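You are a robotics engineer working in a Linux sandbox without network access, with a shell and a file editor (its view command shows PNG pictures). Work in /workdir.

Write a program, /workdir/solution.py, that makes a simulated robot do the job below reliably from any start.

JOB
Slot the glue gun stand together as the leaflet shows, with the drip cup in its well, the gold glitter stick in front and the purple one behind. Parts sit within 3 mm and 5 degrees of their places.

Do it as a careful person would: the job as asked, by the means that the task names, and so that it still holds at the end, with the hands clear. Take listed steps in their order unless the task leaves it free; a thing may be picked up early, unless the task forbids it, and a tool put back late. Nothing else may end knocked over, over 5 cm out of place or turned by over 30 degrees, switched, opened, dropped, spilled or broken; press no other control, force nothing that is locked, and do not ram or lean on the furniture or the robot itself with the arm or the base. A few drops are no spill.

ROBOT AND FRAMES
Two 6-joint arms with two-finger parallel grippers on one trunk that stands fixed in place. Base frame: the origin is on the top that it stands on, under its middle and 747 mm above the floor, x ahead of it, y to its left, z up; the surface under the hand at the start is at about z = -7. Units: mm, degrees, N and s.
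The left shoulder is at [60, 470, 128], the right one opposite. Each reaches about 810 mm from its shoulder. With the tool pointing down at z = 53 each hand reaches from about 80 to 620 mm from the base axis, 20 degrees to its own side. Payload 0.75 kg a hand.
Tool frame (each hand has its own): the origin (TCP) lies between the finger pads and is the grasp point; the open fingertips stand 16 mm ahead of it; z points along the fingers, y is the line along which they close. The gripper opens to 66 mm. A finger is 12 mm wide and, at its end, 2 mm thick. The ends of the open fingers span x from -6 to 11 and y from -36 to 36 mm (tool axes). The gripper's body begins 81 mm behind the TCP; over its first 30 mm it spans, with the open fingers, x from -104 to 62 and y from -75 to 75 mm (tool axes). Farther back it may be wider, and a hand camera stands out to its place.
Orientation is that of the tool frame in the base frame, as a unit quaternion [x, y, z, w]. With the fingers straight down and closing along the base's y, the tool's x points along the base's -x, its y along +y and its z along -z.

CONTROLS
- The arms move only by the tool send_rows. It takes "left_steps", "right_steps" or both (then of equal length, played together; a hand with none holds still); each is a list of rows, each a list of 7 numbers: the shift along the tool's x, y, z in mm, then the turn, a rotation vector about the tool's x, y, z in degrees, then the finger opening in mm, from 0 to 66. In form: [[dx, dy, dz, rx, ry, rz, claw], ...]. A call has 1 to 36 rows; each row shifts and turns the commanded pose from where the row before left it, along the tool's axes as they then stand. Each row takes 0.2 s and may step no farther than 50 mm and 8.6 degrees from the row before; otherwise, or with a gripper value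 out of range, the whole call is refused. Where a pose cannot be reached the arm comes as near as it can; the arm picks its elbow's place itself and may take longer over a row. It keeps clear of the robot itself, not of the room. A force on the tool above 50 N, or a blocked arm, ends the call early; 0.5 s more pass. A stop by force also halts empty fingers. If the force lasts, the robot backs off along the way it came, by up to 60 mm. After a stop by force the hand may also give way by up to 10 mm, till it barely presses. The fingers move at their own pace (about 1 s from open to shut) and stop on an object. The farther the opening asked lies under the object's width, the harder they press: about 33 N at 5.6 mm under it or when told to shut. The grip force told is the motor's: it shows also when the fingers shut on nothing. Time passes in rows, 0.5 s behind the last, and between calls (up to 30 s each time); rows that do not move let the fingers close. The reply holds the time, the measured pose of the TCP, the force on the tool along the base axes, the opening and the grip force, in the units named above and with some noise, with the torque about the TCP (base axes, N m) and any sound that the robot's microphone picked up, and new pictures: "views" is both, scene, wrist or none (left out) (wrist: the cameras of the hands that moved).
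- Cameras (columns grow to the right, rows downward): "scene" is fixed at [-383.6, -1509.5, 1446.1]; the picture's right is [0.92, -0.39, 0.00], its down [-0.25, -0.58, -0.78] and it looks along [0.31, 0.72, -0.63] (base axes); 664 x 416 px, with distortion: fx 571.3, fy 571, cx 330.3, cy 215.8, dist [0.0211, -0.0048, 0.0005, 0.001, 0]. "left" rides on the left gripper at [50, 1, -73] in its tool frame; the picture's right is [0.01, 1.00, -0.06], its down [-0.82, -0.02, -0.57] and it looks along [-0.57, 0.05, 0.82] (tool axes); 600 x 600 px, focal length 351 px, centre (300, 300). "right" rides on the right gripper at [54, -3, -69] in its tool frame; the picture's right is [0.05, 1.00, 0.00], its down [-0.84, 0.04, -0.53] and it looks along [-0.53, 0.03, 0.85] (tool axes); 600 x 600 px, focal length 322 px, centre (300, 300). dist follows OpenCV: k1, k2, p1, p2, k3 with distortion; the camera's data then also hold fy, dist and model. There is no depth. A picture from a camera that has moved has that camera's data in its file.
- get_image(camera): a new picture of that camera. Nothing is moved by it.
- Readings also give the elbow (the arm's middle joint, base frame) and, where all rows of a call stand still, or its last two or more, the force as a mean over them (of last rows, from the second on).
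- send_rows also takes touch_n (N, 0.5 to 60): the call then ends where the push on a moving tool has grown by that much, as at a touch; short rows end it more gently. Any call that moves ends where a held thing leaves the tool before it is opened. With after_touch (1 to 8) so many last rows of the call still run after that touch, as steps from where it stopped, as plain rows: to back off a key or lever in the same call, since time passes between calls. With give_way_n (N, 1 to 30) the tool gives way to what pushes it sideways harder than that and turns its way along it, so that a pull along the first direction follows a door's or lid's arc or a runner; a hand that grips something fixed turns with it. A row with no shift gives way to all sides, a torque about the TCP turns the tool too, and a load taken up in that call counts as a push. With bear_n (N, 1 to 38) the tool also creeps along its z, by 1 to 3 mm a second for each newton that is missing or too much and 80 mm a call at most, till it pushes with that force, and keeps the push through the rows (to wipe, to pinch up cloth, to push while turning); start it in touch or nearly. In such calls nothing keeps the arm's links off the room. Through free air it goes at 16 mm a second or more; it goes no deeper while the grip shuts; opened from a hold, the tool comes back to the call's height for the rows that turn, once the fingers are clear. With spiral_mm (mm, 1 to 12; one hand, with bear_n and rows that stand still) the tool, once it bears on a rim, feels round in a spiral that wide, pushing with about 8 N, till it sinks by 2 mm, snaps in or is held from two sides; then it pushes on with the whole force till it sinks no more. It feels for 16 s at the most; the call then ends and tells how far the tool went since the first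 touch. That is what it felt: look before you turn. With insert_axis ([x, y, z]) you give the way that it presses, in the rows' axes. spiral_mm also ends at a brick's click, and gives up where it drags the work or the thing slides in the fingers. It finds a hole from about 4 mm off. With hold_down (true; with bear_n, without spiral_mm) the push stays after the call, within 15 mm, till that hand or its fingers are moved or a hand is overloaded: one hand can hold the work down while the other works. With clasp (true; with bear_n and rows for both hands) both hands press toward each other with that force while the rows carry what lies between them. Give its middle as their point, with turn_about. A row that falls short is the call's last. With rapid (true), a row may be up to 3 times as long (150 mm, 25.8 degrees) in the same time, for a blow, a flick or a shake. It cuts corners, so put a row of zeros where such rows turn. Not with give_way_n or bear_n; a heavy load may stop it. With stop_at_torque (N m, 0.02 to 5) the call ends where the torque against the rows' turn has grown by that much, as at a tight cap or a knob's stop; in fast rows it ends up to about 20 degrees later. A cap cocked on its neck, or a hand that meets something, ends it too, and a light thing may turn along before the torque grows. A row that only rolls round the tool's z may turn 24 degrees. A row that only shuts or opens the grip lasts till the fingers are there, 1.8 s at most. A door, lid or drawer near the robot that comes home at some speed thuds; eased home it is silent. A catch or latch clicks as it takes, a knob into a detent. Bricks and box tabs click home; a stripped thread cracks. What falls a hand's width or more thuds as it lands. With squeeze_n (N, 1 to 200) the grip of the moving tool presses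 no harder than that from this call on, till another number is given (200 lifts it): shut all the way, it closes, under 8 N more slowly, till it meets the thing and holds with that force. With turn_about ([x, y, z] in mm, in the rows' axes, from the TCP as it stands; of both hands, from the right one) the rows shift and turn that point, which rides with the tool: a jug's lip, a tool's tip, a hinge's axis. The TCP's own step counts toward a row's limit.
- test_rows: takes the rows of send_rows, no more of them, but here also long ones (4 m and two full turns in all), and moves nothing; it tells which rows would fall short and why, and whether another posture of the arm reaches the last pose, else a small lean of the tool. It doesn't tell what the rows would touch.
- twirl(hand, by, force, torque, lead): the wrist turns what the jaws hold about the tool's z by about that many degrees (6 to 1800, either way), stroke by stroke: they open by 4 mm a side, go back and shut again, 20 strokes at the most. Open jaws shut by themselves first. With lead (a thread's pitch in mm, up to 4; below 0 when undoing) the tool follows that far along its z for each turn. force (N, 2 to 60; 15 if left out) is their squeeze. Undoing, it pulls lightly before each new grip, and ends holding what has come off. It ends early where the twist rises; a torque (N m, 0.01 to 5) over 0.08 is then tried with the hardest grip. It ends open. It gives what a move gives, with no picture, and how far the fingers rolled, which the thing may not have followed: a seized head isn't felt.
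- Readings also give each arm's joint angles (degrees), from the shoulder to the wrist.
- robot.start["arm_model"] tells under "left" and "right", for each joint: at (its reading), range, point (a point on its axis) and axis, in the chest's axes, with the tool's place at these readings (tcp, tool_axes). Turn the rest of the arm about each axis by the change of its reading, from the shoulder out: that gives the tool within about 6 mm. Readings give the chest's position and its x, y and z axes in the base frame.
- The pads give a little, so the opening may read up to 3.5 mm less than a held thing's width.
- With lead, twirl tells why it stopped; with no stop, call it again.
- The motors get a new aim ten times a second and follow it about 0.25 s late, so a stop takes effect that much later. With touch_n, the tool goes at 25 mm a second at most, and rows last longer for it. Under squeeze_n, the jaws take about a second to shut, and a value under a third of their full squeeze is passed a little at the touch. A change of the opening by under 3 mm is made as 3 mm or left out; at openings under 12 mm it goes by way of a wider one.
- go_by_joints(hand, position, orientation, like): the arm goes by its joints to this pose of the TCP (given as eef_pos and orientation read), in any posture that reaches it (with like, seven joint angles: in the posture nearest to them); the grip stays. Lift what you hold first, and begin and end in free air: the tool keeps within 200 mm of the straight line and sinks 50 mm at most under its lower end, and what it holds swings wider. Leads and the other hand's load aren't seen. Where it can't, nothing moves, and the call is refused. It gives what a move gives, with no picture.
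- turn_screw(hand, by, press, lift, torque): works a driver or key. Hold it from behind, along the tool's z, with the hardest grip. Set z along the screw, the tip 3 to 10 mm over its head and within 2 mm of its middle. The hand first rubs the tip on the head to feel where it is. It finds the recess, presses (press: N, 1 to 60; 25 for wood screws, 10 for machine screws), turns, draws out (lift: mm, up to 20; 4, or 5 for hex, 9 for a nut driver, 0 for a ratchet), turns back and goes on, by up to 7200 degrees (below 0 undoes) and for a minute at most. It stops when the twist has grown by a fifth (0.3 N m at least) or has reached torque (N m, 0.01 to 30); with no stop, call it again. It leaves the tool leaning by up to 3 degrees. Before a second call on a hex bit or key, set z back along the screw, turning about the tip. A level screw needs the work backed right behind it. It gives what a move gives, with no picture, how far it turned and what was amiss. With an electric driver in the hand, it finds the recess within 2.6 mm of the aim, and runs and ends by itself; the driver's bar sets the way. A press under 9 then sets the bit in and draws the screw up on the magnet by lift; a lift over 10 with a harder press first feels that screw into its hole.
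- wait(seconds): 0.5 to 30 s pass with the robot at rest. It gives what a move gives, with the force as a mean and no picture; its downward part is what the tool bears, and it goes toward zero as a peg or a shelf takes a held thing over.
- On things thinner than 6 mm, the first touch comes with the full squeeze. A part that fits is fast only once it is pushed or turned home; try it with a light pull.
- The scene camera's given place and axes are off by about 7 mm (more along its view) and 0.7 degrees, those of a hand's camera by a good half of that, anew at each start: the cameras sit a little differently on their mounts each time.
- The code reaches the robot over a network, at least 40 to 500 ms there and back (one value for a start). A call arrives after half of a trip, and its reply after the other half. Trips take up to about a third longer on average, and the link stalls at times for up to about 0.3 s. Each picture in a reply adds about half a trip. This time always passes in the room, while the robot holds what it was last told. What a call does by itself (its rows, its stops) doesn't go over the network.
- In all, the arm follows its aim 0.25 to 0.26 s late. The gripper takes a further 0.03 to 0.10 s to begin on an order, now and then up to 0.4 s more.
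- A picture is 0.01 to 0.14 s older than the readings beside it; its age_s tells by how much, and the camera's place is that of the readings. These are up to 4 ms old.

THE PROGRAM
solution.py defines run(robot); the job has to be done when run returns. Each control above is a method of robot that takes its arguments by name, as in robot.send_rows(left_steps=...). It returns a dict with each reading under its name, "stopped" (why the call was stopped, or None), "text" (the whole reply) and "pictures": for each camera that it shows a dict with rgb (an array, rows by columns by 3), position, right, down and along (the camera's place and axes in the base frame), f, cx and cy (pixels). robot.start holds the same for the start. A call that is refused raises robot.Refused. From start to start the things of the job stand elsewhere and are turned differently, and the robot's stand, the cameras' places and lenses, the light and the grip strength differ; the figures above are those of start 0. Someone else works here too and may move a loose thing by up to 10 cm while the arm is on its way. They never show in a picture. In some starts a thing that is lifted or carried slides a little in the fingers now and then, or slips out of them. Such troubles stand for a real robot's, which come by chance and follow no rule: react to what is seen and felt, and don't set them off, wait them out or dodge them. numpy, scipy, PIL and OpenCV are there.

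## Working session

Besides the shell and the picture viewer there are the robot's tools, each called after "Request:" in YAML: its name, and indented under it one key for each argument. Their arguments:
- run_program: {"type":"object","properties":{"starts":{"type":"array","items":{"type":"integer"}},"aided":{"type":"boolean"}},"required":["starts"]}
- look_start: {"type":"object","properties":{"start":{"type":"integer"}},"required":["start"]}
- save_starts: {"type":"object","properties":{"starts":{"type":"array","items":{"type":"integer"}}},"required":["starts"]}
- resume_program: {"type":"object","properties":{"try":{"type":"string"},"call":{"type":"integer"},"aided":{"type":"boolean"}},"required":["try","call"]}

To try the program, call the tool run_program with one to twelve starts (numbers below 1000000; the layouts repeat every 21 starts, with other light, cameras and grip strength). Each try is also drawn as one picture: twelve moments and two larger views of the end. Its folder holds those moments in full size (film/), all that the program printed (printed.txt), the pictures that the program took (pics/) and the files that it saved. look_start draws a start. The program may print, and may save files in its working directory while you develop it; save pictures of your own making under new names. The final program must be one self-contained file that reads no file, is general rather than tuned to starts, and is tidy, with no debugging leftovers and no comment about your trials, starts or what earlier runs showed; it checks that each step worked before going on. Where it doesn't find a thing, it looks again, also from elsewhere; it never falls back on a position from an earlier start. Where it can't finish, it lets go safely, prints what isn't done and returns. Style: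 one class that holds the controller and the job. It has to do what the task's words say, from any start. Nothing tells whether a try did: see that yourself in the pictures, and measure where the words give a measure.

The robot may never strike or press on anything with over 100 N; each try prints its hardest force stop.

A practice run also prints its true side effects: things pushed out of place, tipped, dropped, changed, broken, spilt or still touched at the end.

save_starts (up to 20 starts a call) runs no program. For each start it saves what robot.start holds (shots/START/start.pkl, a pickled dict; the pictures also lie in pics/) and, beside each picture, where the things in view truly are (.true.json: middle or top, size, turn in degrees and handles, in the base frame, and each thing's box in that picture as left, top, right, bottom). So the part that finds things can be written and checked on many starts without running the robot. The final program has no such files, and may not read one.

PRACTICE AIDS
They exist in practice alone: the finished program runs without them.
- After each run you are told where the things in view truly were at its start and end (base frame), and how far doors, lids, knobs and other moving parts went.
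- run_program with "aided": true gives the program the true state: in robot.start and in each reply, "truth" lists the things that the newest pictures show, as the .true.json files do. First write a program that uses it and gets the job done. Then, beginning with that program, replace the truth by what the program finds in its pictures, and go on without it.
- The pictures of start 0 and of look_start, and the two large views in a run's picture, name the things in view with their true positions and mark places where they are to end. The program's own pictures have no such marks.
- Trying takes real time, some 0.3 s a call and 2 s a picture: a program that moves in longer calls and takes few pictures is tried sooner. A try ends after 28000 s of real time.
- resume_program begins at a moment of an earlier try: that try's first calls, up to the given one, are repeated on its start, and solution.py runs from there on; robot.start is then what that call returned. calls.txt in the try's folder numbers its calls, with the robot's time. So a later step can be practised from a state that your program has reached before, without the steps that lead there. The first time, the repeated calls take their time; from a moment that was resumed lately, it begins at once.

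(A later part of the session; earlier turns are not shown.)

```bash
cd /workdir; python -c "
import pickle,numpy as np,cv2
from scipy.spatial.transform import Rotation as Ro
for s in range(20):
    st=pickle.load(open(f'shots/{s}/start.pkl','rb'))
    o=''
    for h in ['left','right']:
        p=st['pictures'][h]; R=Ro.from_quat(st[h+'_orientation']).as_matrix()
        o+=str(np.round(R.T@(np.array(p['position'])-st[h+'_eef_pos'])))+str(np.round(R.T@p['along'],2))+' f%d '%p['f']+str(p.get('dist'))+' '
    print(s,o,st['pictures']['scene']['position'],st['pictures']['scene']['rgb'].shape)
rows=[]
for s in [7,8,9,10,11,12]:
    st=pickle.load(open(f'shots/{s}/start.pkl','rb'))
    p=st['pictures']
    rows.append(cv2.resize(np.hstack([p['left']['rgb'][::-1,::-1],p['right']['rgb'][::-1,::-1]]),None,fx=.66,fy=.66,interpolation=cv2.INTER_AREA))
cv2.imwrite(f'pics/m1.png',np.hstack([np.vstack(rows[:3]),np.vstack(rows[3:])])[...,::-1])
"
```

```text
0 [ 50.   1. -73.][-0.57  0.06  0.82] f350 None [ 54.  -3. -69.][-0.53  0.03  0.85] f321 None  [ -383.6 -1509.5  1446.1] (416, 664, 3)
1 [ 54.  -2. -72.][-0.51  0.05  0.86] f328 None [ 49.   8. -67.][-0.55  0.03  0.84] f397 None  [-548.4 1040.5  917.2] (416, 664, 3)
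2 [ 51.  -5. -70.][-0.5   0.08  0.86] f334 None [ 51.   1. -70.][-0.55 -0.04  0.84] f395 None  [ -85.6 -356.9  824.4] (416, 664, 3)
3 [ 52.  -8. -71.][-0.6  -0.02  0.8 ] f399 None [ 53.   2. -68.][-0.62 -0.01  0.78] f366 None  [-412.5  659.9  818.9] (416, 664, 3)
4 [ 46.   2. -69.][-0.53  0.08  0.85] f372 None [ 45.   7. -68.][-0.64 -0.01  0.77] f326 None  [-30.3 758.8 903.8] (416, 664, 3)
5 [ 51.   3. -68.][-0.6  -0.02  0.8 ] f335 None [ 48.   1. -68.][-0.63 -0.03  0.78] f382 None  [-337.9  330.2 1182.5] (416, 664, 3)
6 [ 51.   2. -71.][-0.58  0.09  0.81] f362 None [ 56.   2. -73.][-0.5   0.02  0.86] f336 None  [-185.6  354.5  666.3] (416, 664, 3)
7 [ 56.   2. -70.][-0.54 -0.02  0.84] f332 None [ 50.  -1. -67.][-0.62 -0.01  0.78] f333 None  [-85.6 811.9 856.4] (416, 664, 3)
8 [ 50.   2. -72.][-0.56  0.06  0.83] f376 None [ 47.  -4. -68.][-0.58 -0.06  0.82] f322 None  [ -578.6 -1309.   1465. ] (416, 664, 3)
9 [ 52.  -5. -71.][-0.62  0.    0.78] f360 None [ 55.   8. -71.][-0.56 -0.03  0.83] f330 None  [186.3 447.1 807.9] (416, 664, 3)
10 [ 44.   3. -67.][-0.54  0.09  0.84] f395 None [ 48.   5. -71.][-0.62  0.01  0.78] f357 None  [ -468.7 -1401.1  1534.9] (416, 664, 3)
11 [ 55.  -2. -70.][-0.62 -0.03  0.79] f330 None [ 52.  -1. -72.][-0.52  0.03  0.86] f350 None  [ 171.7 -697.6  590.7] (416, 664, 3)
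12 [ 54.  -2. -69.][-0.57  0.07  0.82] f359 None [ 56.   1. -73.][-0.52 -0.09  0.85] f326 None  [-174.   933.2 1302.2] (416, 664, 3)
13 [ 56.  -1. -70.][-0.59  0.03  0.81] f381 None [ 46.   7. -69.][-0.59 -0.01  0.81] f398 None  [ -458.3 -1047.3  1160.9] (416, 664, 3)
14 [ 55.   1. -70.][-0.64  0.05  0.77] f361 None [ 47.  -1. -69.][-0.54 -0.02  0.84] f372 None  [-257.7 -868.9 1422. ] (416, 664, 3)
15 [ 52.  -4. -68.][-0.51  0.06  0.86] f322 None [ 54.   6. -73.][-0.54 -0.02  0.84] f357 None  [ -113.4 -1167.4  1201.3] (416, 664, 3)
16 [ 49.  -3. -69.][-0.56  0.09  0.82] f343 None [ 52.   7. -72.][-0.57  0.03  0.82] f327 None  [-175.6  447.2  654.5] (416, 664, 3)
17 [ 47.  -8. -67.][-0.59  0.09  0.81] f316 None [ 55.   3. -70.][-0.53 -0.01  0.85] f386 None  [-127.6  629.   740. ] (416, 664, 3)
18 [ 56.  -2. -73.][-0.54 -0.02  0.84] f369 None [ 55.   8. -72.][-0.51 -0.02  0.86] f382 None  [-141.6  -28.1 1256. ] (416, 664, 3)
19 [ 55.   0. -70.][-0.62  0.05  0.79] f370 None [ 52.  -2. -67.][-0.56 -0.03  0.83] f383 None  [  43.  -225.3  933.9] (416, 664, 3)
```

View /workdir/pics/m1.png

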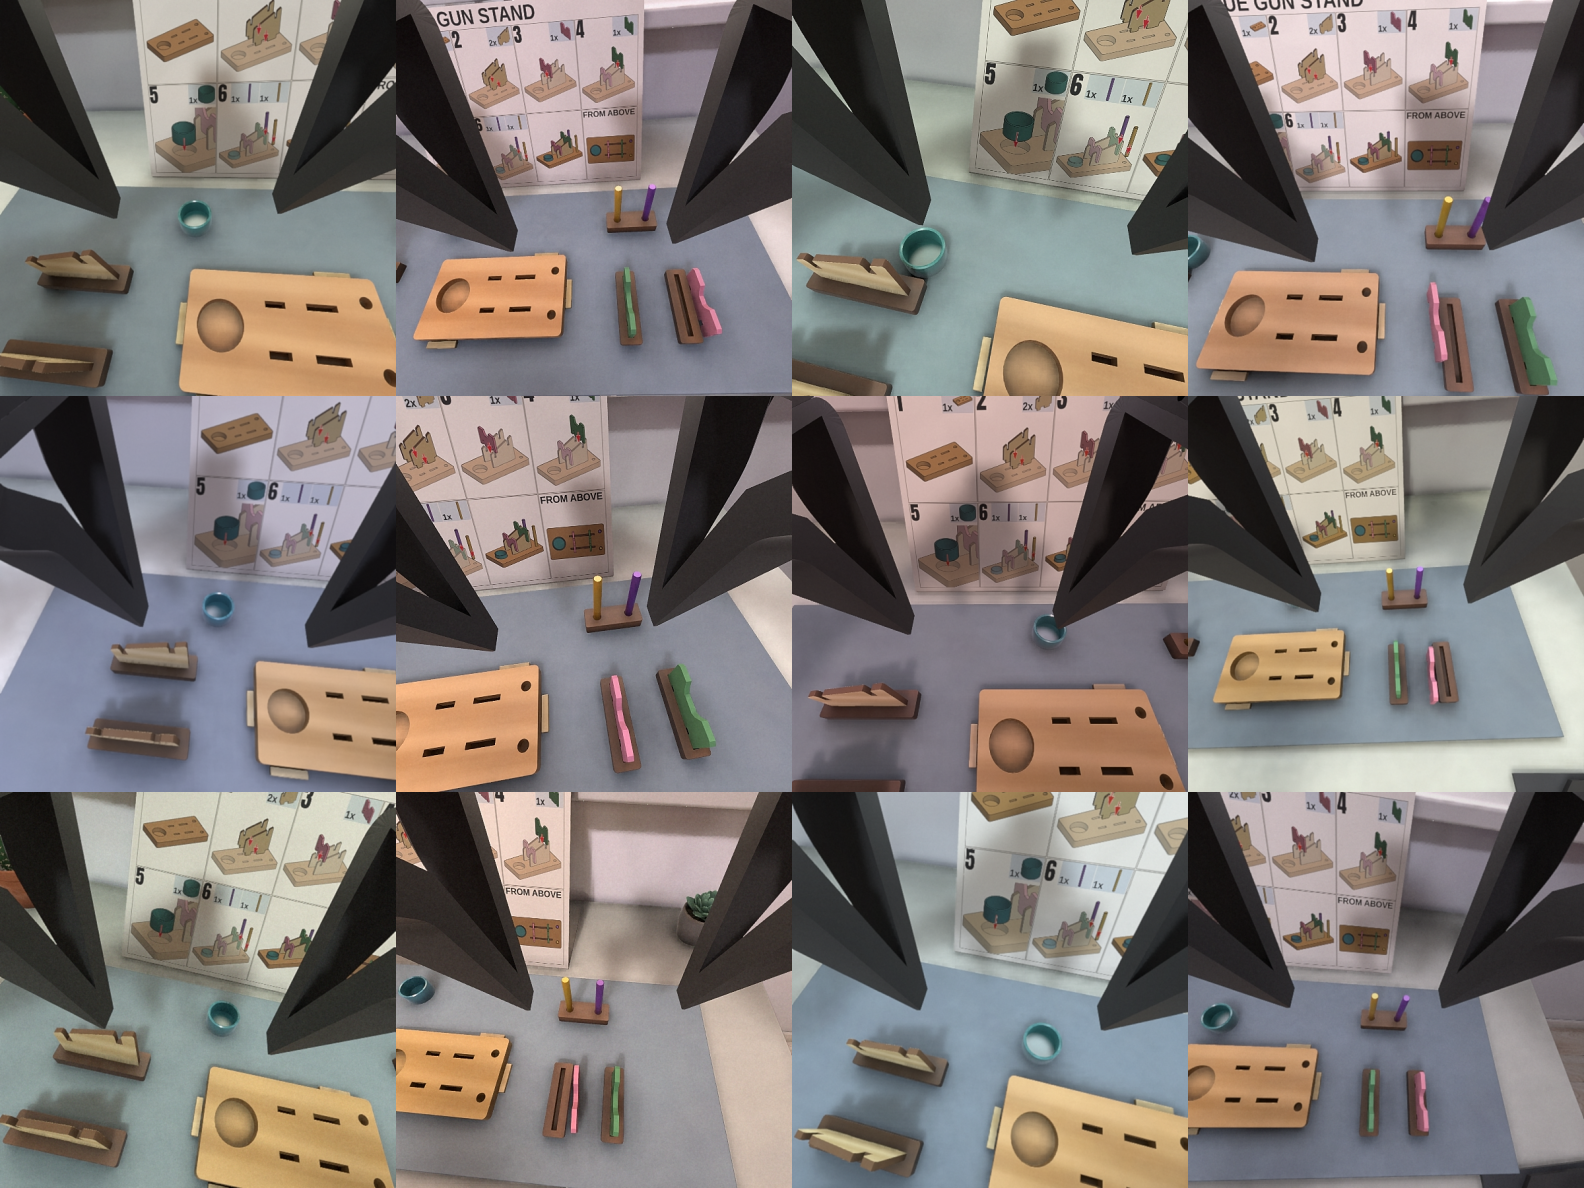

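```bash
cd /workdir; cat > xlib.py <<'E'
import numpy as np, pickle, json
from scipy.spatial.transform import Rotation as Ro
np.set_printoptions(precision=2,suppress=True,linewidth=160)
def down(yaw=0,pitch=0):
    # yaw: direction in which the camera looks; pitch>0 swings the fingers that way
    return Ro.from_euler('z',yaw,degrees=True).as_matrix()@Ro.from_euler('y',-pitch,degrees=True).as_matrix()@np.diag([-1.,1,-1])
class X:
    def __init__(s,robot):
        s.r=robot; s.last=robot.start; s.cmd={h:s.pose(h) for h in('left','right')}; s.g={'left':66,'right':66}; s.log=[]
    def pose(s,h): return np.array(s.last[h+'_eef_pos']),Ro.from_quat(s.last[h+'_orientation']).as_matrix()
    def rows(s,h,p,R,g,v=30,w=7):
        p0,R0=s.cmd[h]; rv=Ro.from_matrix(R0.T@R).as_rotvec(degrees=True)
        n=int(max(1,np.ceil(np.linalg.norm(p-p0)/v),np.ceil(np.linalg.norm(rv)/w)))
        out=[];Rc=R0
        for i in range(n):
            out.append([*map(float,Rc.T@(p-p0)/n),*map(float,rv/n),float(g)]); Rc=Rc@Ro.from_rotvec(rv/n,degrees=True).as_matrix()
        return out
    def go(s,h,p=None,R=None,g=None,v=30,quiet=False,**kw):
        p=s.cmd[h][0] if p is None else np.array(p,float); R=s.cmd[h][1] if R is None else R
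        if g is not None: s.g[h]=g
        rows=s.rows(h,p,R,s.g[h],v)
        for i in range(0,len(rows),36):
            s.last=s.r.send_rows(**{h+'_steps':rows[i:i+36]},**kw)
        s.cmd[h]=(p,R)
        if not quiet: s.rep(h)
    def rep(s,h):
        p,R=s.cmd[h];pm,Rm=s.pose(h)
        print('t%.1f'%s.last['t'],h,'cmd',p,'err',pm-p,Ro.from_matrix(Rm@R.T).as_rotvec(degrees=True),'F',s.last[h+'_ft_force'],'g',s.last[h+'_grip_width'],s.last[h+'_grip_force'],s.last['stopped'])
    def pic(s,c,tag=''):
        r=s.r.get_image(camera=c); d=dict(r); d['tag']=tag; d['cam']=c; d['prev']={k:v for k,v in s.last.items() if k!='pictures'}; s.log.append(d); return r
    def save(s): pickle.dump(s.log,open('log.pkl','wb'))
E
cat xlib.py > solution.py; cat >> solution.py <<'E'
def run(robot):
    x=X(robot); print(robot.start['truth'])
    for i in range(3): x.go('left')
    print(x.last['text'])
    x.go('right',[300,-330,250],down(0))
    x.go('left',[400,70,150],down(0,40)); r=x.pic('left','leaf'); print({k:v for k,v in r.items() if k not in('pictures','truth')})
    x.go('left',[430,60,200],down(0,50)); r=x.pic('left','leaf')
    x.go('left',[430,-100,170],down(0,45)); r=x.pic('left','leaf')
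    x.go('left',[303,-28,130],down(-90,-20)); r=x.pic('left','base')
    x.go('left',[303,-28,130],down(-90,0)); r=x.pic('left','base')
    p=np.array([303,-28,130.])
    for ax in range(3):
        for d in [1,1,1,1,1,1,-1,-1,-1,-1,-1,-1]:
            p[ax]+=d; x.go('left',p.copy())
    x.go('left',[303,-28,130],down(0,-20)); r=x.pic('left','base')
    x.go('left',[261,202,160],down(-90,0)); r=x.pic('left','side')
    x.go('left',[303,202,130],down(-90,0)); r=x.pic('left','side')
    x.go('left',[200,202,150],down(0,0)); r=x.pic('left','side')
    x.go('left',[200,202,100],down(0,20)); r=x.pic('left','side')
    x.go('left',[200,202,200],down(0,0))
    x.go('right',[280,-360,90],down(90,20)); r=x.pic('right','rest')
    x.go('right',[280,-340,70],down(90,30)); r=x.pic('right','rest')
    x.go('right',[280,-270,110],down(90,10)); r=x.pic('right','rest')
    x.go('right',[280,-254,130],down(0,0)); r=x.pic('right','rest')
    for g in [40,20,6,0]:
        x.go('right',g=g); x.pic('right','g')
    x.save()
E
```

```text
(no output)
```

Request:
run_program:
  starts: [0]
  aided: true

```text
start 0: the program ran to its end; ended at 100 s after 77 calls; force stops 0; side effects: none; picture: runs/002_start0/film.png
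truly, at the start (base frame, mm): stand side middle [261.0, 202.0, 48.0], turned -91.0 degrees; stand side middle [345.0, 201.0, 48.0], turned -91.0 degrees; nozzle rest middle [279.0, -291.0, 30.0], turned 179.0 degrees; barrel rest middle [280.0, -217.0, 33.0], turned 179.0 degrees; drip cup middle [422.0, 93.0, 15.0], turned 24.0 degrees; gold glitter stick middle [415.0, -214.0, 55.0], turned -83.0 degrees; purple glitter stick middle [414.0, -262.0, 55.0], turned -146.0 degrees; stand base middle [303.0, -28.0, 11.0], turned -91.0 degrees; glue gun stand project board middle [342.0, -28.0, 6.0], turned -91.0 degrees; glue gun stand leaflet middle [615.0, -32.0, 125.0], turned -91.0 degrees
truly, at the end (base frame, mm): stand side middle [261.0, 202.0, 48.0], turned -91.0 degrees; stand side middle [345.0, 201.0, 48.0], turned -91.0 degrees; nozzle rest middle [279.0, -291.0, 30.0], turned 179.0 degrees; barrel rest middle [280.0, -217.0, 33.0], turned 179.0 degrees; drip cup middle [422.0, 93.0, 15.0], turned 24.0 degrees; gold glitter stick middle [415.0, -214.0, 55.0], turned -83.0 degrees; purple glitter stick middle [414.0, -262.0, 55.0], turned -146.0 degrees; stand base middle [303.0, -28.0, 11.0], turned -91.0 degrees; glue gun stand project board middle [342.0, -28.0, 6.0], turned -91.0 degrees; yellow t-shirt middle [274.0, 529.0, 28.0], its own corners (two of the hem, then the upper outer ends) [[213.0, 505.0, -6.0], [264.0, 552.0, -6.0], [379.0, 517.0, -6.0], [297.0, 489.0, -6.0]], the middle of its top edge [289.0, 507.0, 69.0], 17% lying open; glue gun stand leaflet middle [615.0, -32.0, 125.0], turned -91.0 degrees; grey-potted succulent middle [614.0, -491.0, 45.0], turned -154.0 degrees
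.3  4.2] [-2.92 -4.38  4.7 ] F [-3.3, 7.2, -3.2] g 66.0 0.0 None
t52.4 left cmd [303. -28. 135.] err [ 7.  39.9  5.4] [-2.92 -4.38  4.79] F [-4.7, 9.3, -3.5] g 66.0 0.2 None
t53.5 left cmd [303. -28. 136.] err [ 6.8 40.3  4.4] [-2.84 -4.46  4.79] F [-2.4, 6.2, -3.8] g 66.0 0.1 None
t54.6 left cmd [303. -28. 135.] err [ 6.8 40.3  5.4] [-2.84 -4.46  4.79] F [-2.9, 5.3, -3.0] g 66.0 0.1 None
t55.8 left cmd [303. -28. 134.] err [ 6.8 40.3  6.4] [-2.84 -4.46  4.79] F [-4.0, 8.2, -2.6] g 66.0 0.0 None
t56.9 left cmd [303. -28. 133.] err [ 6.8 40.3  7.4] [-2.84 -4.46  4.79] F [-2.3, 5.6, -0.2] g 66.0 0.0 None
t58.1 left cmd [303. -28. 132.] err [ 7.3 39.4  8.5] [-3.08 -4.54  4.7 ] F [1.3, -0.5, 1.1] g 66.0 0.0 None
t59.2 left cmd [303. -28. 131.] err [ 7.6 38.8  9.5] [-3.32 -4.46  4.7 ] F [2.1, -2.9, 3.4] g 66.0 0.1 None
t60.3 left cmd [303. -28. 130.] err [ 7.6 38.7  9.9] [-3.33 -4.62  4.78] F [2.0, -3.8, 4.0] g 66.0 0.0 None
t64.0 left cmd [303. -28. 130.] err [ 7.9 37.9 10.8] [-3.37 -4.81  4.67] F [1.4, -1.1, 2.6] g 66.0 0.0 None
t68.4 left cmd [261. 202. 160.] err [-15.4  32.6 -10.4] [-3.41 -4.06  4.95] F [3.9, -5.7, 1.4] g 66.0 0.0 None
t70.3 left cmd [303. 202. 130.] err [-14.7  40.7  -6.9] [-3.49 -4.14  4.95] F [-5.1, 5.1, -1.2] g 66.0 0.1 None
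t74.4 left cmd [200. 202. 150.] err [-11.5  28.1 -16. ] [-3.55 -4.59  4.7 ] F [3.6, -6.9, -0.2] g 66.0 0.2 None
t76.6 left cmd [200. 202. 100.] err [ -9.6  27.  -10.8] [-4.2  -4.39  5.31] F [-0.3, -0.9, 3.4] g 66.0 0.1 None
t78.9 left cmd [200. 202. 200.] err [-17.5  34.6 -20.7] [-3.1  -4.7   4.82] F [0.0, 0.1, -4.4] g 66.0 0.1 None
t82.6 right cmd [ 280. -360.   90.] err [-0.3  2.5  3.8] [ 0.28 -0.27  0.12] F [0.0, 0.8, 4.7] g 66.0 0.1 None
t84.5 right cmd [ 280. -340.   70.] err [0.7 1.1 4.5] [ 0.25 -0.5   0.29] F [-0.3, -0.5, 4.3] g 66.0 0.1 None
t86.6 right cmd [ 280. -270.  110.] err [-0.9 -1.   0.4] [ 0.79 -0.21 -0.34] F [-4.4, -3.4, -2.2] g 66.0 0.1 None
t90.8 right cmd [ 280. -254.  130.] err [-1.5 -1.2 -0.1] [0.23 0.11 0.  ] F [-4.0, -4.8, -2.1] g 66.0 0.0 None
t92.9 right cmd [ 280. -254.  130.] err [-1.5 -1.1  0.2] [ 0.23  0.11 -0.11] F [-2.8, -3.4, -1.0] g 40.0 0.0 None
t94.9 right cmd [ 280. -254.  130.] err [-1.5 -1.   0.3] [ 0.23  0.11 -0.11] F [-2.5, -2.4, -1.5] g 19.9 0.0 None
t96.8 right cmd [ 280. -254.  130.] err [-1.5 -1.   0.3] [ 0.23  0.11 -0.23] F [-2.7, -2.7, 0.0] g 6.0 0.0 None
t98.8 right cmd [ 280. -254.  130.] err [-1.5 -1.   0.3] [ 0.23  0.11 -0.23] F [-2.0, -3.2, -0.9] g 0.0 26.1 None
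```

```bash
cd /workdir; ls runs/002_start0 runs/002_start0/pics; cut -c1-700 runs/002_start0/printed.txt | head -62
```

```text
runs/002_start0:
calls.txt
film
film.png
log.pkl
pics
printed.txt
solution.py

runs/002_start0/pics:
000_left.json
000_left.png
000_right.json
000_right.png
000_scene.json
000_scene.png
007_left.json
007_left.png
009_left.json
009_left.png
012_left.json
012_left.png
014_left.json
014_left.png
017_left.json
017_left.png
063_left.json
063_left.png
065_left.json
065_left.png
068_left.json
068_left.png
070_left.json
070_left.png
073_left.json
073_left.png
077_right.json
077_right.png
079_right.json
079_right.png
081_right.json
081_right.png
084_right.json
084_right.png
086_right.json
086_right.png
088_right.json
088_right.png
091_right.json
091_right.png
093_right.json
093_right.png
[{'name': 'stand side', 'centre': [261.0, 202.0, 48.0], 'size': [90.0, 6.0, 86.0], 'yaw': -91.0, 'tilt': 0, 'foot_top_z': [6.0, 91.0]}, {'name': 'stand side', 'centre': [345.0, 201.0, 48.0], 'size': [90.0, 6.0, 86.0], 'yaw': -91.0, 'tilt': 0, 'foot_top_z': [6.0, 91.0]}, {'name': 'nozzle rest', 'centre': [279.0, -291.0, 30.0], 'size': [76.0, 6.0, 50.0], 'yaw': 179.0, 'tilt': 0, 'foot_top_z': [6.0, 55.0]}, {'name': 'barrel rest', 'centre': [280.0, -217.0, 33.0], 'size': [76.0, 6.0, 56.0], 'yaw': 179.0, 'tilt': 0, 'foot_top_z': [6.0, 61.0]}, {'name': 'drip cup', 'centre': [422.0, 93.0, 15.0], 'size': [45.0, 45.0, 26.0], 'yaw': 24.0, 'tilt': 0, 'foot_top_z': [2.0, 27.0]}, {'name': 'gold glitter 
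t0.9 left cmd [284.7  46.1 268.3] err [ 0.  -0.2 -0.6] [-0.12  0.   -0.11] F [5.0, -10.7, 7.5] g 66.0 0.0 None
t2.0 left cmd [284.7  46.1 268.3] err [ 0.  -0.2 -0.6] [-0.12  0.   -0.11] F [5.5, -10.3, 8.0] g 66.0 0.0 None
t3.1 left cmd [284.7  46.1 268.3] err [ 0.  -0.2 -0.6] [-0.12  0.   -0.11] F [5.1, -9.3, 6.8] g 66.0 0.1 None
t: 3.1
left_eef_pos: [284.7, 45.9, 267.7]
left_orientation: [0.004, 1.0, 0.007, -0.004]
left_ft_force: [5.1, -9.3, 6.8]
left_mean force: [5.21, -9.87, 7.03]
left_torque: [0.3, 0.06, 0.03]
left_grip_width: 66.0
left_grip_force: 0.1
left_joint angles: [62.1, 31.0, 0.0, 36.9, 0.0, 113.1, 61.7]
left_elbow: [156.0, 288.0, 355.2]
right_eef_pos: [300.1, -186.2, 276.5]
right_orientation: [-0.003, 1.0, -0.004, -0.004]
right_ft_force: [0.2, 0.8, 0.1]
right_mean force: [0.61, 0.15, 0.35]
right_torque: [-0.07, 0.16, 0.0]
right_grip_width: 66.0
right_grip_force: 0.0
right_joint angles: [49.8, 3.7, 0.0, 76.2, 0.1, 100.8, 49.4]
right_elbow: [110.8, -410.0, 424.0]
left joints allow a turn about the tool's z of: [230.0, -110.0]
chest position: [0.0, 0.1, 128.0]
chest axes: [[1.0, 0.0, 0.0], [0.0, 1.0, 0.0], [0.0, 0.0, 1.0]]
t5.1 right cmd [ 300. -330.  250.] err [ 0.1  2.7 -0.6] [-0.11  0.34  0.  ] F [6.3, 4.5, 3.0] g 66.0 0.1 None
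t7.2 left cmd [400.  70. 150.] err [-3.8 -1.2 -1. ] [-0.11  0.85 -0.04] F [4.4, -7.0, 0.9] g 66.0 0.0 None
{'stopped': None, 'text': 'taken', 'taken': ''}
t9.2 left cmd [430.  60. 200.] err [-4.3  0.5  1. ] [-0.62  0.71 -0.29] F [-5.3, 8.8, -1.9] g 66.0 0.1 None
t12.1 left cmd [ 430. -100.  170.] err [-0.1 41.  10.7] [-0.17 -1.41 -0.19] F [-3.1, 7.6, 0.3] g 66.0 0.1 None
t16.9 left cmd [303. -28. 130.] err [ 8.6 38.   9.7] [-3.62 -4.97  5.3 ] F [-3.3, 6.6, -1.5] g 66.0 0.0 None
t19.1 left cmd [303. -28. 130.] err [ 8.6 38.2 -1.7] [-2.03 -4.14  5.27] F [7.5, -14.4, 1.8] g 66.0 0.0 None
t20.9 left cmd [304. -28. 130.] err [ 7.1 38.3 -2.2] [-2.19 -3.97  4.86] F [8.3, -15.8, 1.9] g 66.0 0.1 None
t22.0 left cmd [305. -28. 130.] err [ 6.8 38.6 -2.2] [-2.19 -3.98  4.79] F [5.7, -10.9, -0.1] g 66.0 0.0 None
t23.1 left cmd [306. -28. 130.] err [ 5.8 38.6 -2.2] [-2.19 -3.98  4.79] F [5.6, -11.8, 0.3] g 66.0 0.1 None
t24.2 left cmd [307. -28. 130.] err [ 6.7 39.5 -2.2] [-2.03 -3.97  4.7 ] F [2.9, -4.9, -1.7] g 66.0 0.1 None
t25.3 left cmd [308. -28. 130.] err [ 6.8 40.1 -2.2] [-2.03 -3.97  4.7 ] F [-0.1, 0.8, -4.0] g 66.0 0.1 None
t26.4 left cmd [309. -28. 130.] err [ 5.8 40.1 -2.2] [-2.03 -3.97  4.7 ] F [-0.6, -0.1, -4.5] g 66.0 0.1 None
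t27.6 left cmd [308. -28. 130.] err [ 6.8 40.1 -2.2] [-2.03 -3.97  4.7 ] F [1.3, -4.1, -2.2] g 66.0 0.0 None
t28.7 left cmd [307. -28. 130.] err [ 7.8 40.1 -2.2] [-2.03 -3.97  4.7 ] F [5.2, -10.6, -0.2] g 66.0 0.0 None
t29.8 left cmd [306. -28. 130.] err [ 8.8 40.1 -2.2] [-2.03 -3.97  4.7 ] F [4.1, -8.9, -1.4] g 66.0 0.0 None
t30.9 left cmd [305. -28. 130.] err [ 9.4 40.  -1.8] [-2.11 -4.06  4.79] F [8.6, -15.3, 1.6] g 66.0 0.1 None
t32.1 left cmd [304. -28. 130.] err [ 8.8 39.7 -1.5] [-2.11 -4.06  4.79] F [8.6, -16.1, 1.6] g 66.0 0.0 None
t33.2 left cmd [303. -28. 130.] err [ 8.8 40.  -2.4] [-2.19 -3.98  4.79] F [8.2, -14.9, 1.4] g 66.0 0.2 None
t34.3 left cmd [303. -27. 130.] err [ 8.7 39.  -2.4] [-2.19 -3.98  4.79] F [8.0, -15.7, 1.9] g 66.0 0.0 None
t35.4 left cmd [303. -26. 130.] err [ 8.1 38.8 -2.5] [-2.11 -4.06  4.79] F [7.6, -15.3, 2.5] g 66.0 0.1 None
t36.5 left cmd [303. -25. 130.] err [ 7.5 38.5 -2.9] [-2.11 -4.06  4.79] F [7.8, -15.4, 0.8] g 66.0 0.0 None
t37.7 left cmd [303. -24. 130.] err [ 7.  38.7 -2.1] [-2.11 -4.05  4.7 ] F [8.9, -14.6, 1.2] g 66.0 0.1 None
t38.8 left cmd [303. -23. 130.] err [ 6.6 38.8 -2.6] [-2.19 -3.97  4.7 ] F [8.7, -15.1, 1.5] g 66.0 0.1 None
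t40.0 left cmd [303. -22. 130.] err [ 6.3 38.2 -2.9] [-2.11 -4.05  4.7 ] F [7.9, -14.9, 1.7] g 66.0 0.1 None
t41.2 left cmd [303. -23. 130.] err [ 6.3 39.2 -2.9] [-2.19 -3.97  4.7 ] F [5.2, -11.6, -1.1] g 66.0 0.0 None
t42.3 left cmd [303. -24. 130.] err [ 6.3 40.2 -2.9] [-2.19 -3.97  4.7 ] F [-0.2, -0.6, -5.1] g 66.0 0.0 None
t43.4 left cmd [303. -25. 130.] err [ 6.7 40.5 -0.6] [-2.35 -4.13  4.7 ] F [-1.5, 3.5, -4.7] g 66.0 0.1 None
t44.6 left cmd [303. -26. 130.] err [ 7.2 40.6  1. ] [-2.59 -4.22  4.7 ] F [-2.8, 3.7, -4.2] g 66.0 0.1 None
t45.7 left cmd [303. -27. 130.] err [ 7.4 40.8  2.6] [-2.67 -4.3   4.7 ] F [-3.0, 6.1, -3.5] g 66.0 0.1 None
t46.8 left cmd [303. -28. 130.] err [ 7.3 40.5  5.1] [-2.92 -4.38  4.7 ] F [-4.4, 9.6, -4.4] g 66.0 0.1 None
t48.0 left cmd [303. -28. 131.] err [ 7.4 40.4  5.1] [-2.92 -4.38  4.7 ] F [-4.3, 9.3, -4.5] g 66.0 0.1 None
t49.1 left cmd [303. -28. 132.] err [ 7.5 40.6  4.8] [-2.84 -4.46  4.79] F [-3.9, 8.7, -4.8] g 66.0 0.0 None
t50.2 left cmd [303. -28. 133.] err [ 7.2 40.5  5.2] [-2.92 -4.38  4.79] F [-4.8, 9.5, -3.5] g 66.0 0.0 None
t51.3 left cmd [303. -28. 134.] err [ 6.7 40.3  4.2] [-2.92 -4.38  4.7 ] F [-3.3, 7.2, -3.2] g 66.0 0.0 None
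t52.4 left cmd [303. -28. 135.] err [ 7.  39.9  5.4] [-2.92 -4.38  4.79] F [-4.7, 9.3, -3.5] g 66.0 0.2 None
```

```bash
cd /workdir; cat > mont.py <<'E'
import sys,cv2,numpy as np
# mont.py out cols scale files...
out,cols,sc=sys.argv[1],int(sys.argv[2]),float(sys.argv[3])
ims=[]
for f in sys.argv[4:]:
    im=cv2.imread(f)
    if f.endswith('left.png') or f.endswith('right.png'): im=im[::-1,::-1].copy()
    im=cv2.resize(im,None,fx=sc,fy=sc,interpolation=cv2.INTER_AREA if sc<1 else cv2.INTER_CUBIC)
    cv2.putText(im,f.split('/')[-1][:-4],(4,14),0,.45,(0,255,255),1); ims.append(im)
H=max(i.shape[0] for i in ims);W=max(i.shape[1] for i in ims)
ims=[cv2.copyMakeBorder(i,0,H-i.shape[0],0,W-i.shape[1],0) for i in ims]
while len(ims)%cols: ims.append(np.zeros_like(ims[0]))
cv2.imwrite(out,np.vstack([np.hstack(ims[i:i+cols]) for i in range(0,len(ims),cols)]))
E
D=runs/002_start0/pics; python mont.py pics/a.png 3 1 $D/007_left.png $D/012_left.png $D/014_left.png $D/063_left.png $D/070_left.png $D/073_left.png;  python mont.py pics/b.png 3 1 $D/065_left.png $D/068_left.png $D/079_right.png $D/081_right.png $D/084_right.png $D/091_right.png; head -20 runs/002_start0/calls.txt
```

```text
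1 0.9 s send_rows
2 2.0 s send_rows
3 3.1 s send_rows
4 5.1 s send_rows
5 7.2 s send_rows
6 7.6 s get_image
7 9.2 s send_rows
8 9.7 s get_image
9 12.1 s send_rows
10 12.5 s get_image
11 16.9 s send_rows
12 17.3 s get_image
13 19.1 s send_rows
14 19.6 s get_image
15 20.9 s send_rows
16 22.0 s send_rows
17 23.1 s send_rows
18 24.2 s send_rows
19 25.3 s send_rows
20 26.4 s send_rows
```

View /workdir/pics/a.png

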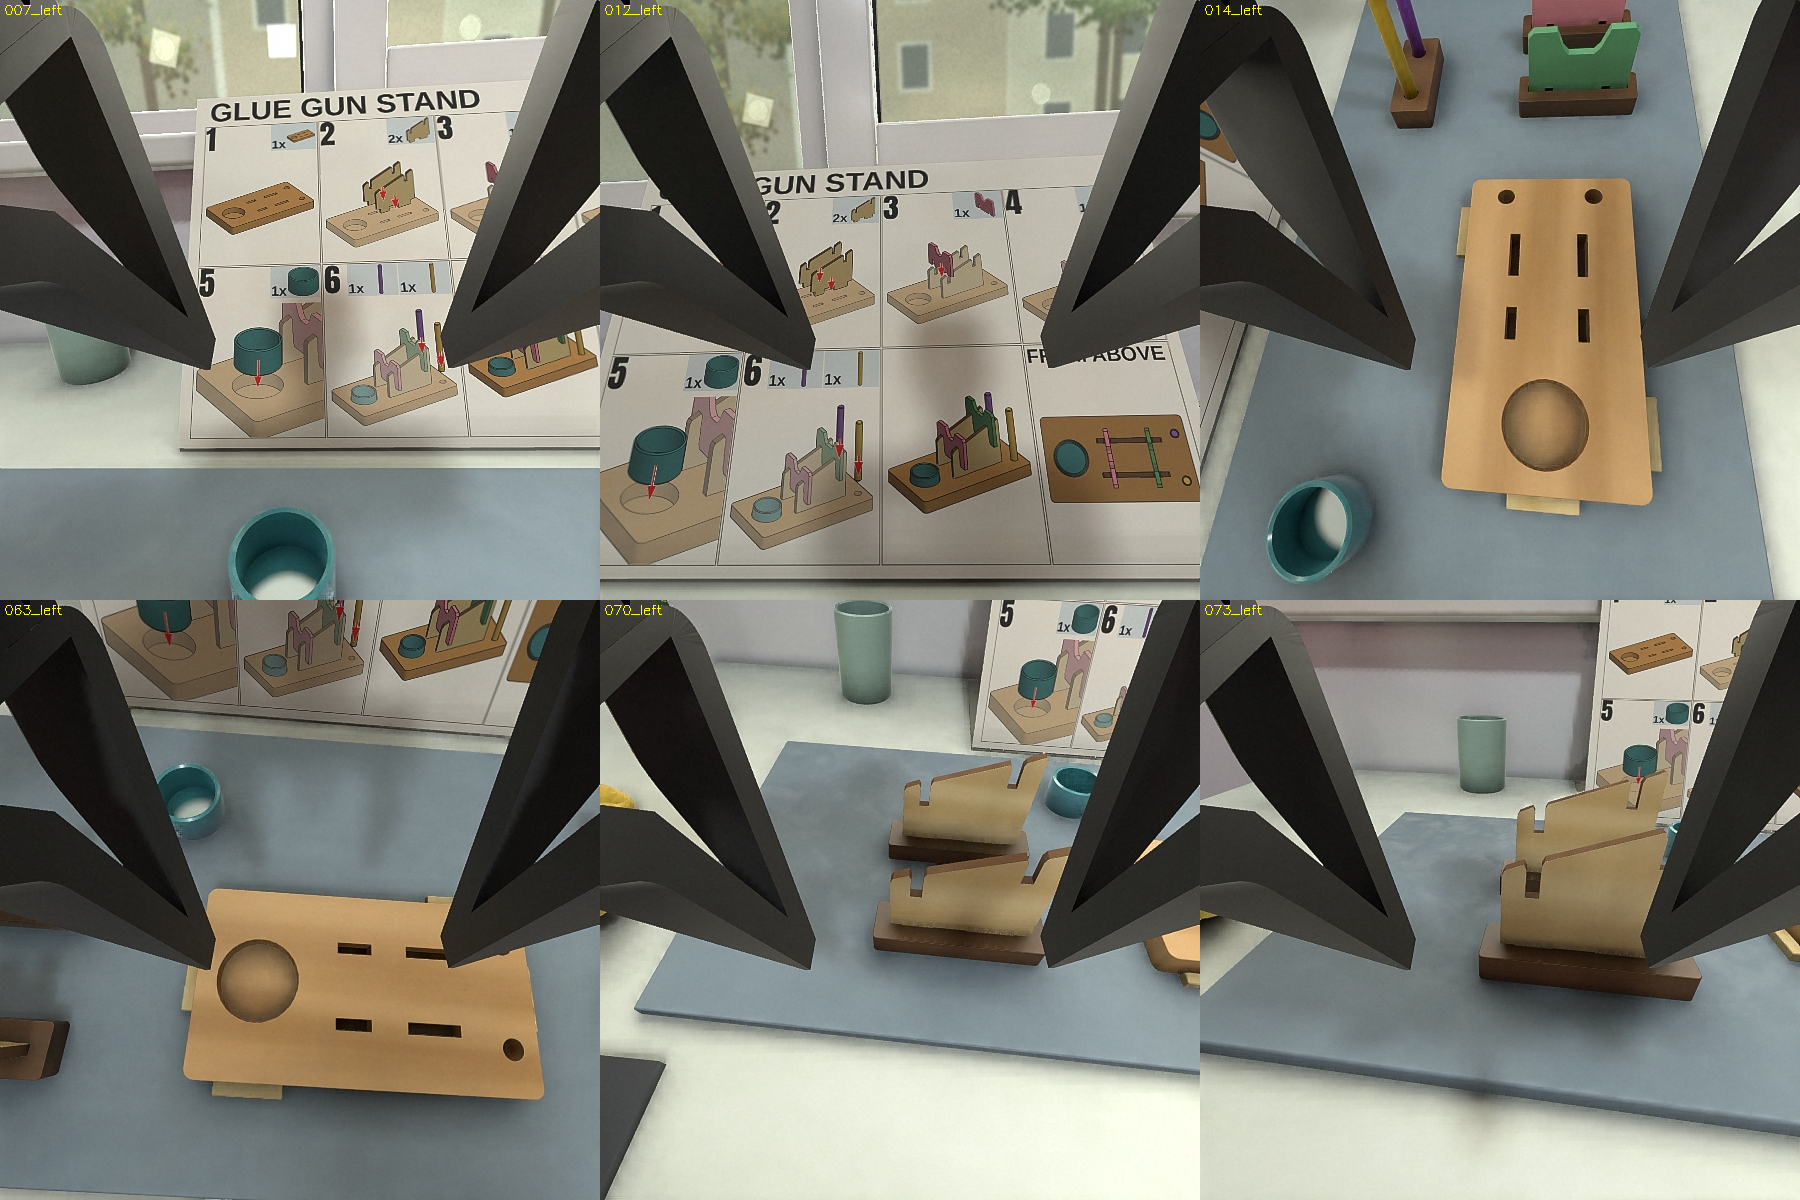

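View /workdir/pics/b.png

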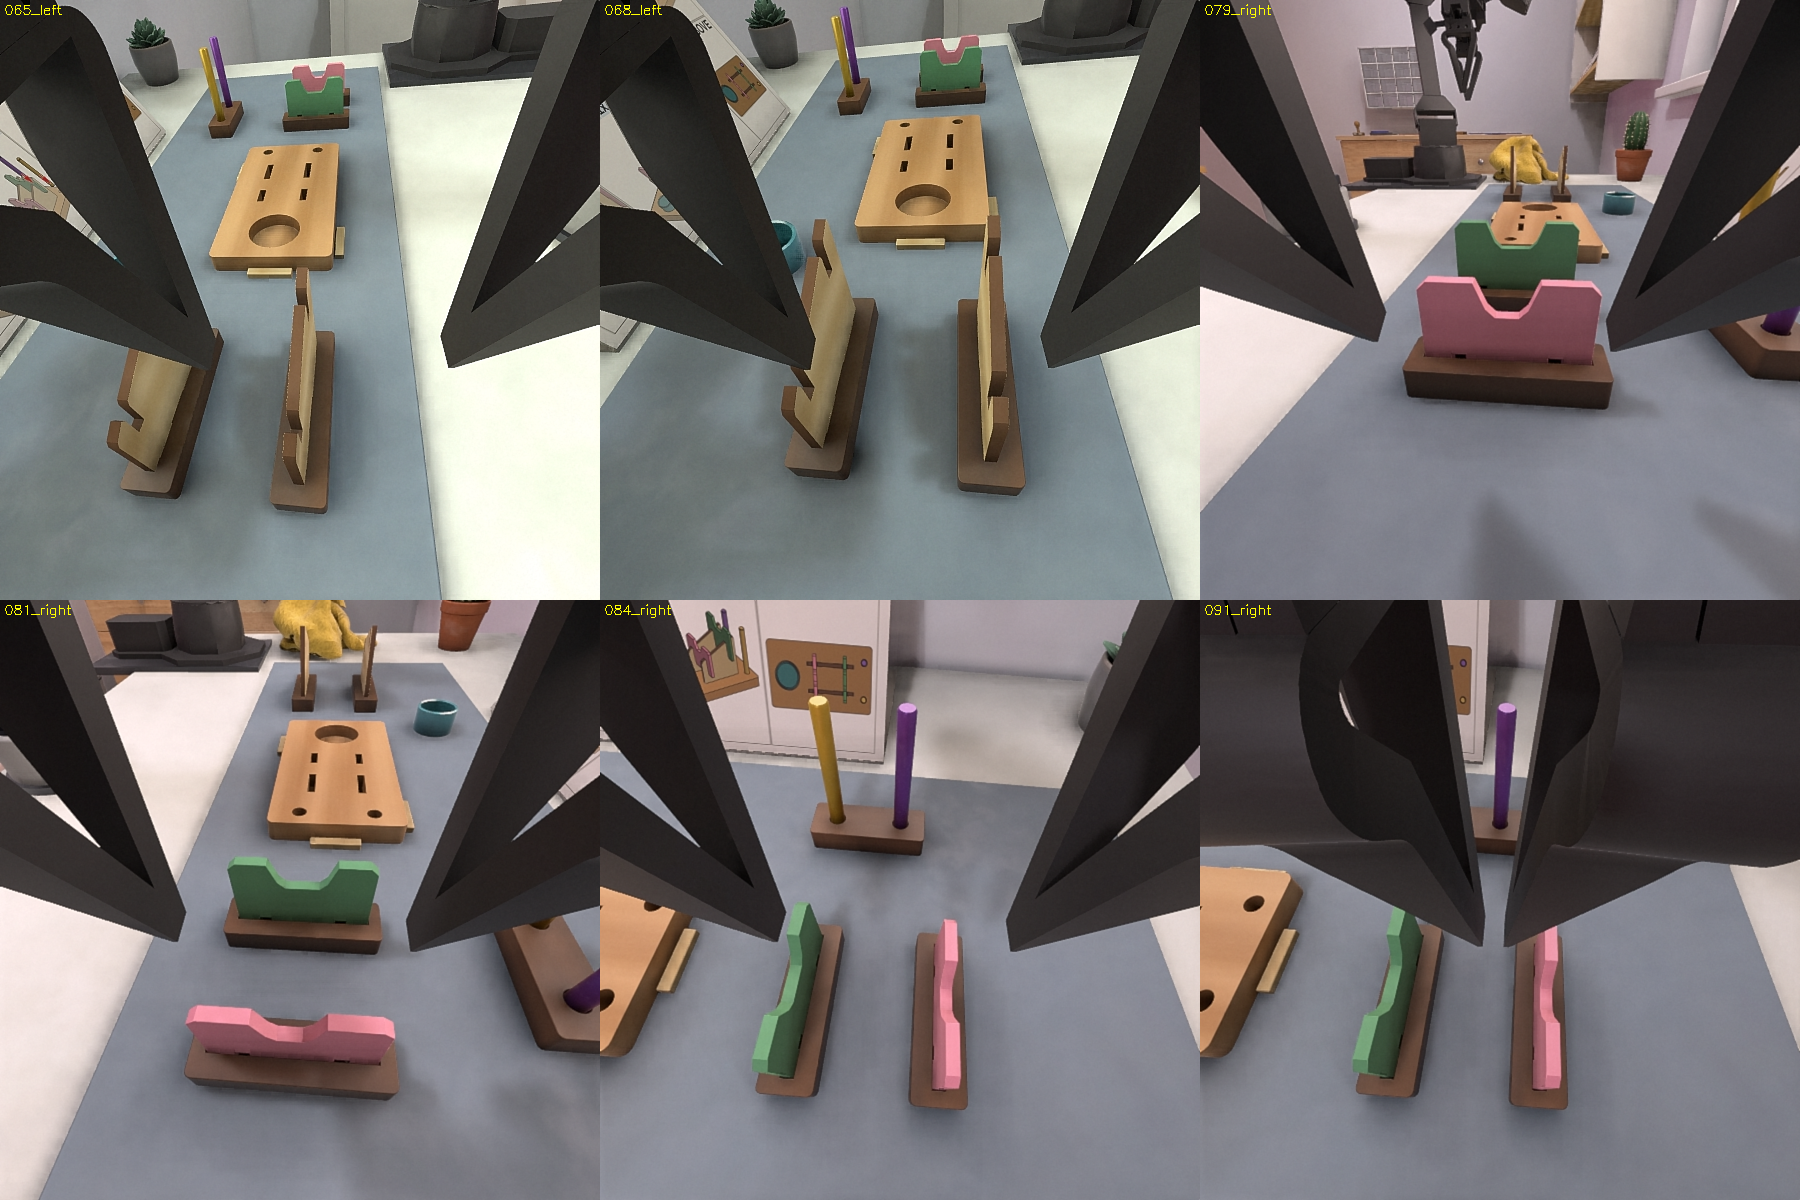

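```bash
cd /workdir; cat > rect.py <<'E'
import cv2,numpy as np,json
from scipy.spatial.transform import Rotation as Ro
np.set_printoptions(precision=2,suppress=True,linewidth=160)
D='runs/002_start0/pics/'
def load(n):
    im=cv2.imread(D+n+'.png'); j=json.load(open(D+n+'.json')); return im,j
def pnp(j,obj,uv):
    K=np.array([[j['f'],0,299.5],[0,j['f'],299.5],[0,0,1]])
    ok,r,t=cv2.solvePnP(np.array(obj,float),599-np.array(uv,float),K,None,flags=cv2.SOLVEPNP_SQPNP)
    return K,cv2.Rodrigues(r)[0],t.ravel()
def rectify(im,K,R,t,o,ex,ey,xr,yr,s=6,grid=10):
    xs=np.arange(xr[0],xr[1],1/s);ys=np.arange(yr[1],yr[0],-1/s)
    X,Y=np.meshgrid(xs,ys);P=np.array(o)+X[...,None]*ex+Y[...,None]*ey
    q=(P@R.T+t)@K.T;out=cv2.remap(im,(q[...,0]/q[...,2]).astype('f4'),(q[...,1]/q[...,2]).astype('f4'),cv2.INTER_CUBIC)
    for x in range(-300,300,grid):
        for y in range(-300,300,grid):
            c=(int((x-xr[0])*s),int((yr[1]-y)*s)); cv2.circle(out,c,1 if (x%50 or y%50) else 3,(255,0,0),-1)
    return out
if __name__=='__main__':
    im,j=load('014_left')
    K,R,t=pnp(j,[[100,55,0],[100,-55,0],[-100,-55,0],[-100,55,0]],[[273,179],[430,178.5],[453,505.5],[240.5,489]])
    print(-R.T@t, j)
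    cv2.imwrite('pics/a.png',rectify(im,K,R,t,[0,0,0],np.array([1,0,0]),np.array([0,1,0]),(-120,120),(-70,70),6))
E
python rect.py
```

```text
[-63.56   9.   208.17] {'position': [303.0, 37.1, 223.3], 'right': [0.9859, 0.0917, 0.1396], 'down': [0.0438, -0.9485, 0.3136], 'along': [0.1612, -0.3031, -0.9392], 'f': 350.6, 'cx': 300.0, 'cy': 300.0, 'age_s': 0.03}
```

View /workdir/pics/a.png

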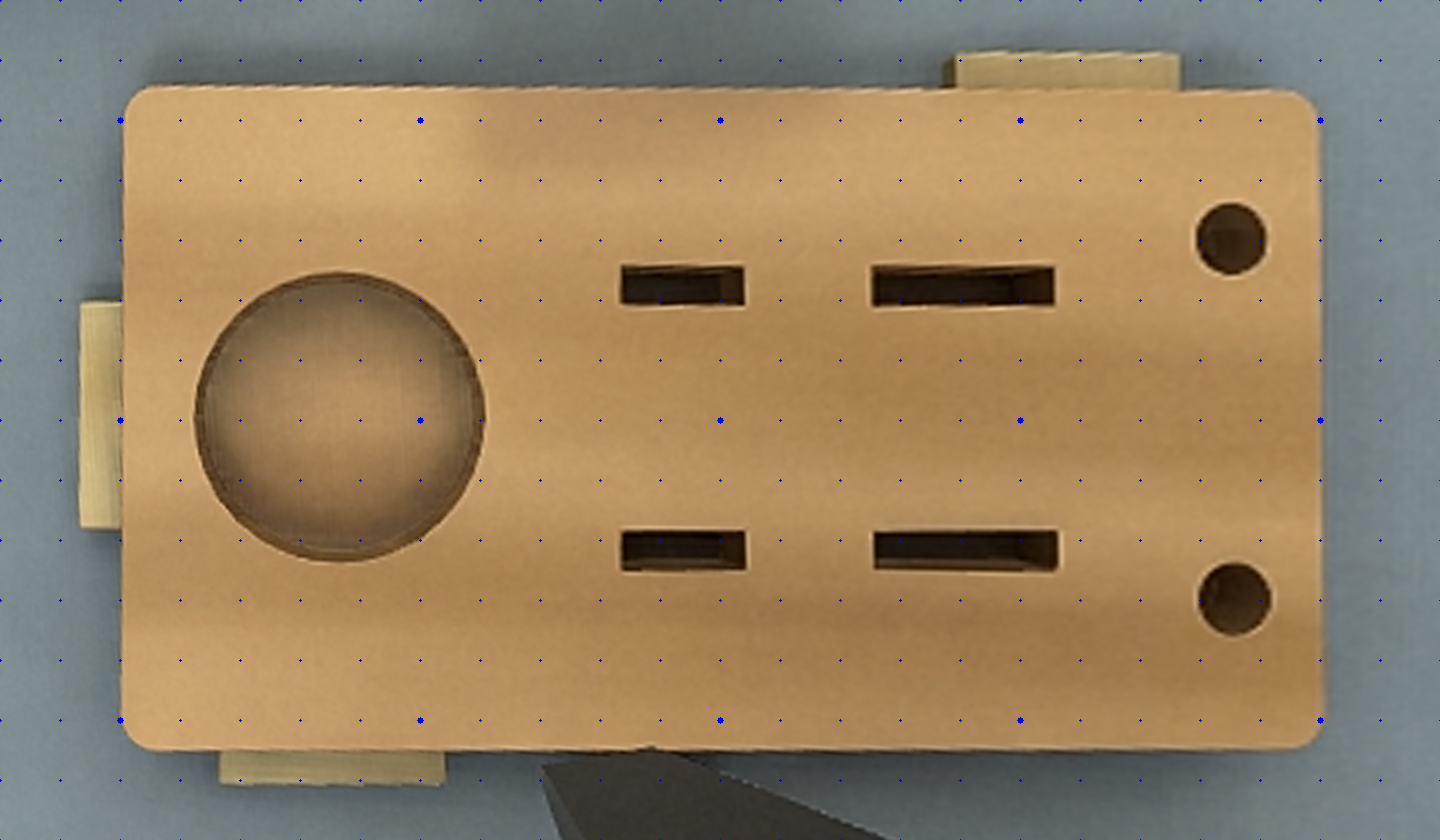

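```bash
cd /workdir; cat >> xlib.py <<'E'
IDX=[0,1,3,4,5,6]
def fk(m,q,chest=np.array([0,0,128.])):
    R=np.eye(3);t=np.zeros(3);ax=[];pt=[]
    for i,qi in zip(IDX,q):
        a=np.array(m['axis'][i]);a/=np.linalg.norm(a);p=np.array(m['point'][i])+chest
        ax.append(R@a);pt.append(R@p+t)
        Ri=Ro.from_rotvec(a*np.radians(qi-m['at'][i])).as_matrix()
        t=t+R@(p-Ri@p);R=R@Ri
    p=R@(np.array(m['tcp'])+chest)+t;Rt=R@Ro.from_matrix(np.array(m['tool_axes']).T).as_matrix()
    J=np.array([np.r_[np.cross(a,p-c),a] for a,c in zip(ax,pt)]).T
    return p,Rt,J
def ik(m,p,R,q):
    q=np.array(q,float)
    for i in range(30):
        pp,RR,J=fk(m,q);e=np.r_[p-pp,Ro.from_matrix(R@RR.T).as_rotvec()]
        q+=np.clip(np.degrees(np.linalg.solve(J,e)),-20,20)
        if abs(e).max()<1e-6: break
    return q
E
cat xlib.py > solution.py; cat >> solution.py <<'E'
def run(robot):
    x=X(robot); M=robot.start['arm_model']; L=[]; rng=np.random.default_rng(0)
    b=np.array([t for t in robot.start['truth'] if t['name']=='stand base'][0]['centre']);b[2]=0
    def go(h,p,R,**k):
        x.go(h,p,R,quiet=True,**k); L.append((h,x.cmd[h],{k:v for k,v in x.last.items() if k not in('pictures','text','truth')}))
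        if len(x.last['text'].split('\n'))>21 or x.last['stopped']: print(x.last['text'])
    for h,sg,o in (('left',1,'right'),('right',-1,'left')):
        x.go(o,[300,-sg*400,250],down(0))
        go(h,b+[0,sg*20,110],down(-90*sg))
        q0=ik(M[h],*x.cmd[h],np.array(x.last[h+'_joint angles'])[IDX])
        # all joints sweep together
        for i,a in enumerate(list(np.arange(0,1.6,.1))+list(np.arange(1.5,-1.6,-.1))+list(np.arange(-1.5,0.1,.1))):
            p,R,_=fk(M[h],q0+a*np.array([1,1,1,2,2,2])); go(h,p,R)
            if i%3==0: x.pic(h,'sweep')
        for i in range(14):
            go(h,b+[rng.uniform(-50,60),sg*rng.uniform(-10,140),rng.uniform(150,220)],down(-sg*rng.uniform(0,100),rng.uniform(-15,15))); x.pic(h,'rand')
        for yy in (0,30,60):
            go(h,b+[0,sg*yy,150],down(-90*sg)); go(h,b+[0,sg*yy,80],down(-90*sg)); x.pic(h,'rand')
        go(h,b+[0,0,200],down(-90*sg));go(h,[250,sg*200,230],down(0,-20))
        for g in (66,45,25,10): x.go(h,g=g); x.pic(h,'g')
        x.go(h,g=66)
    x.save(); pickle.dump((M,L,robot.start['truth']),open('moves.pkl','wb'))
E
```

```text
(no output)
```

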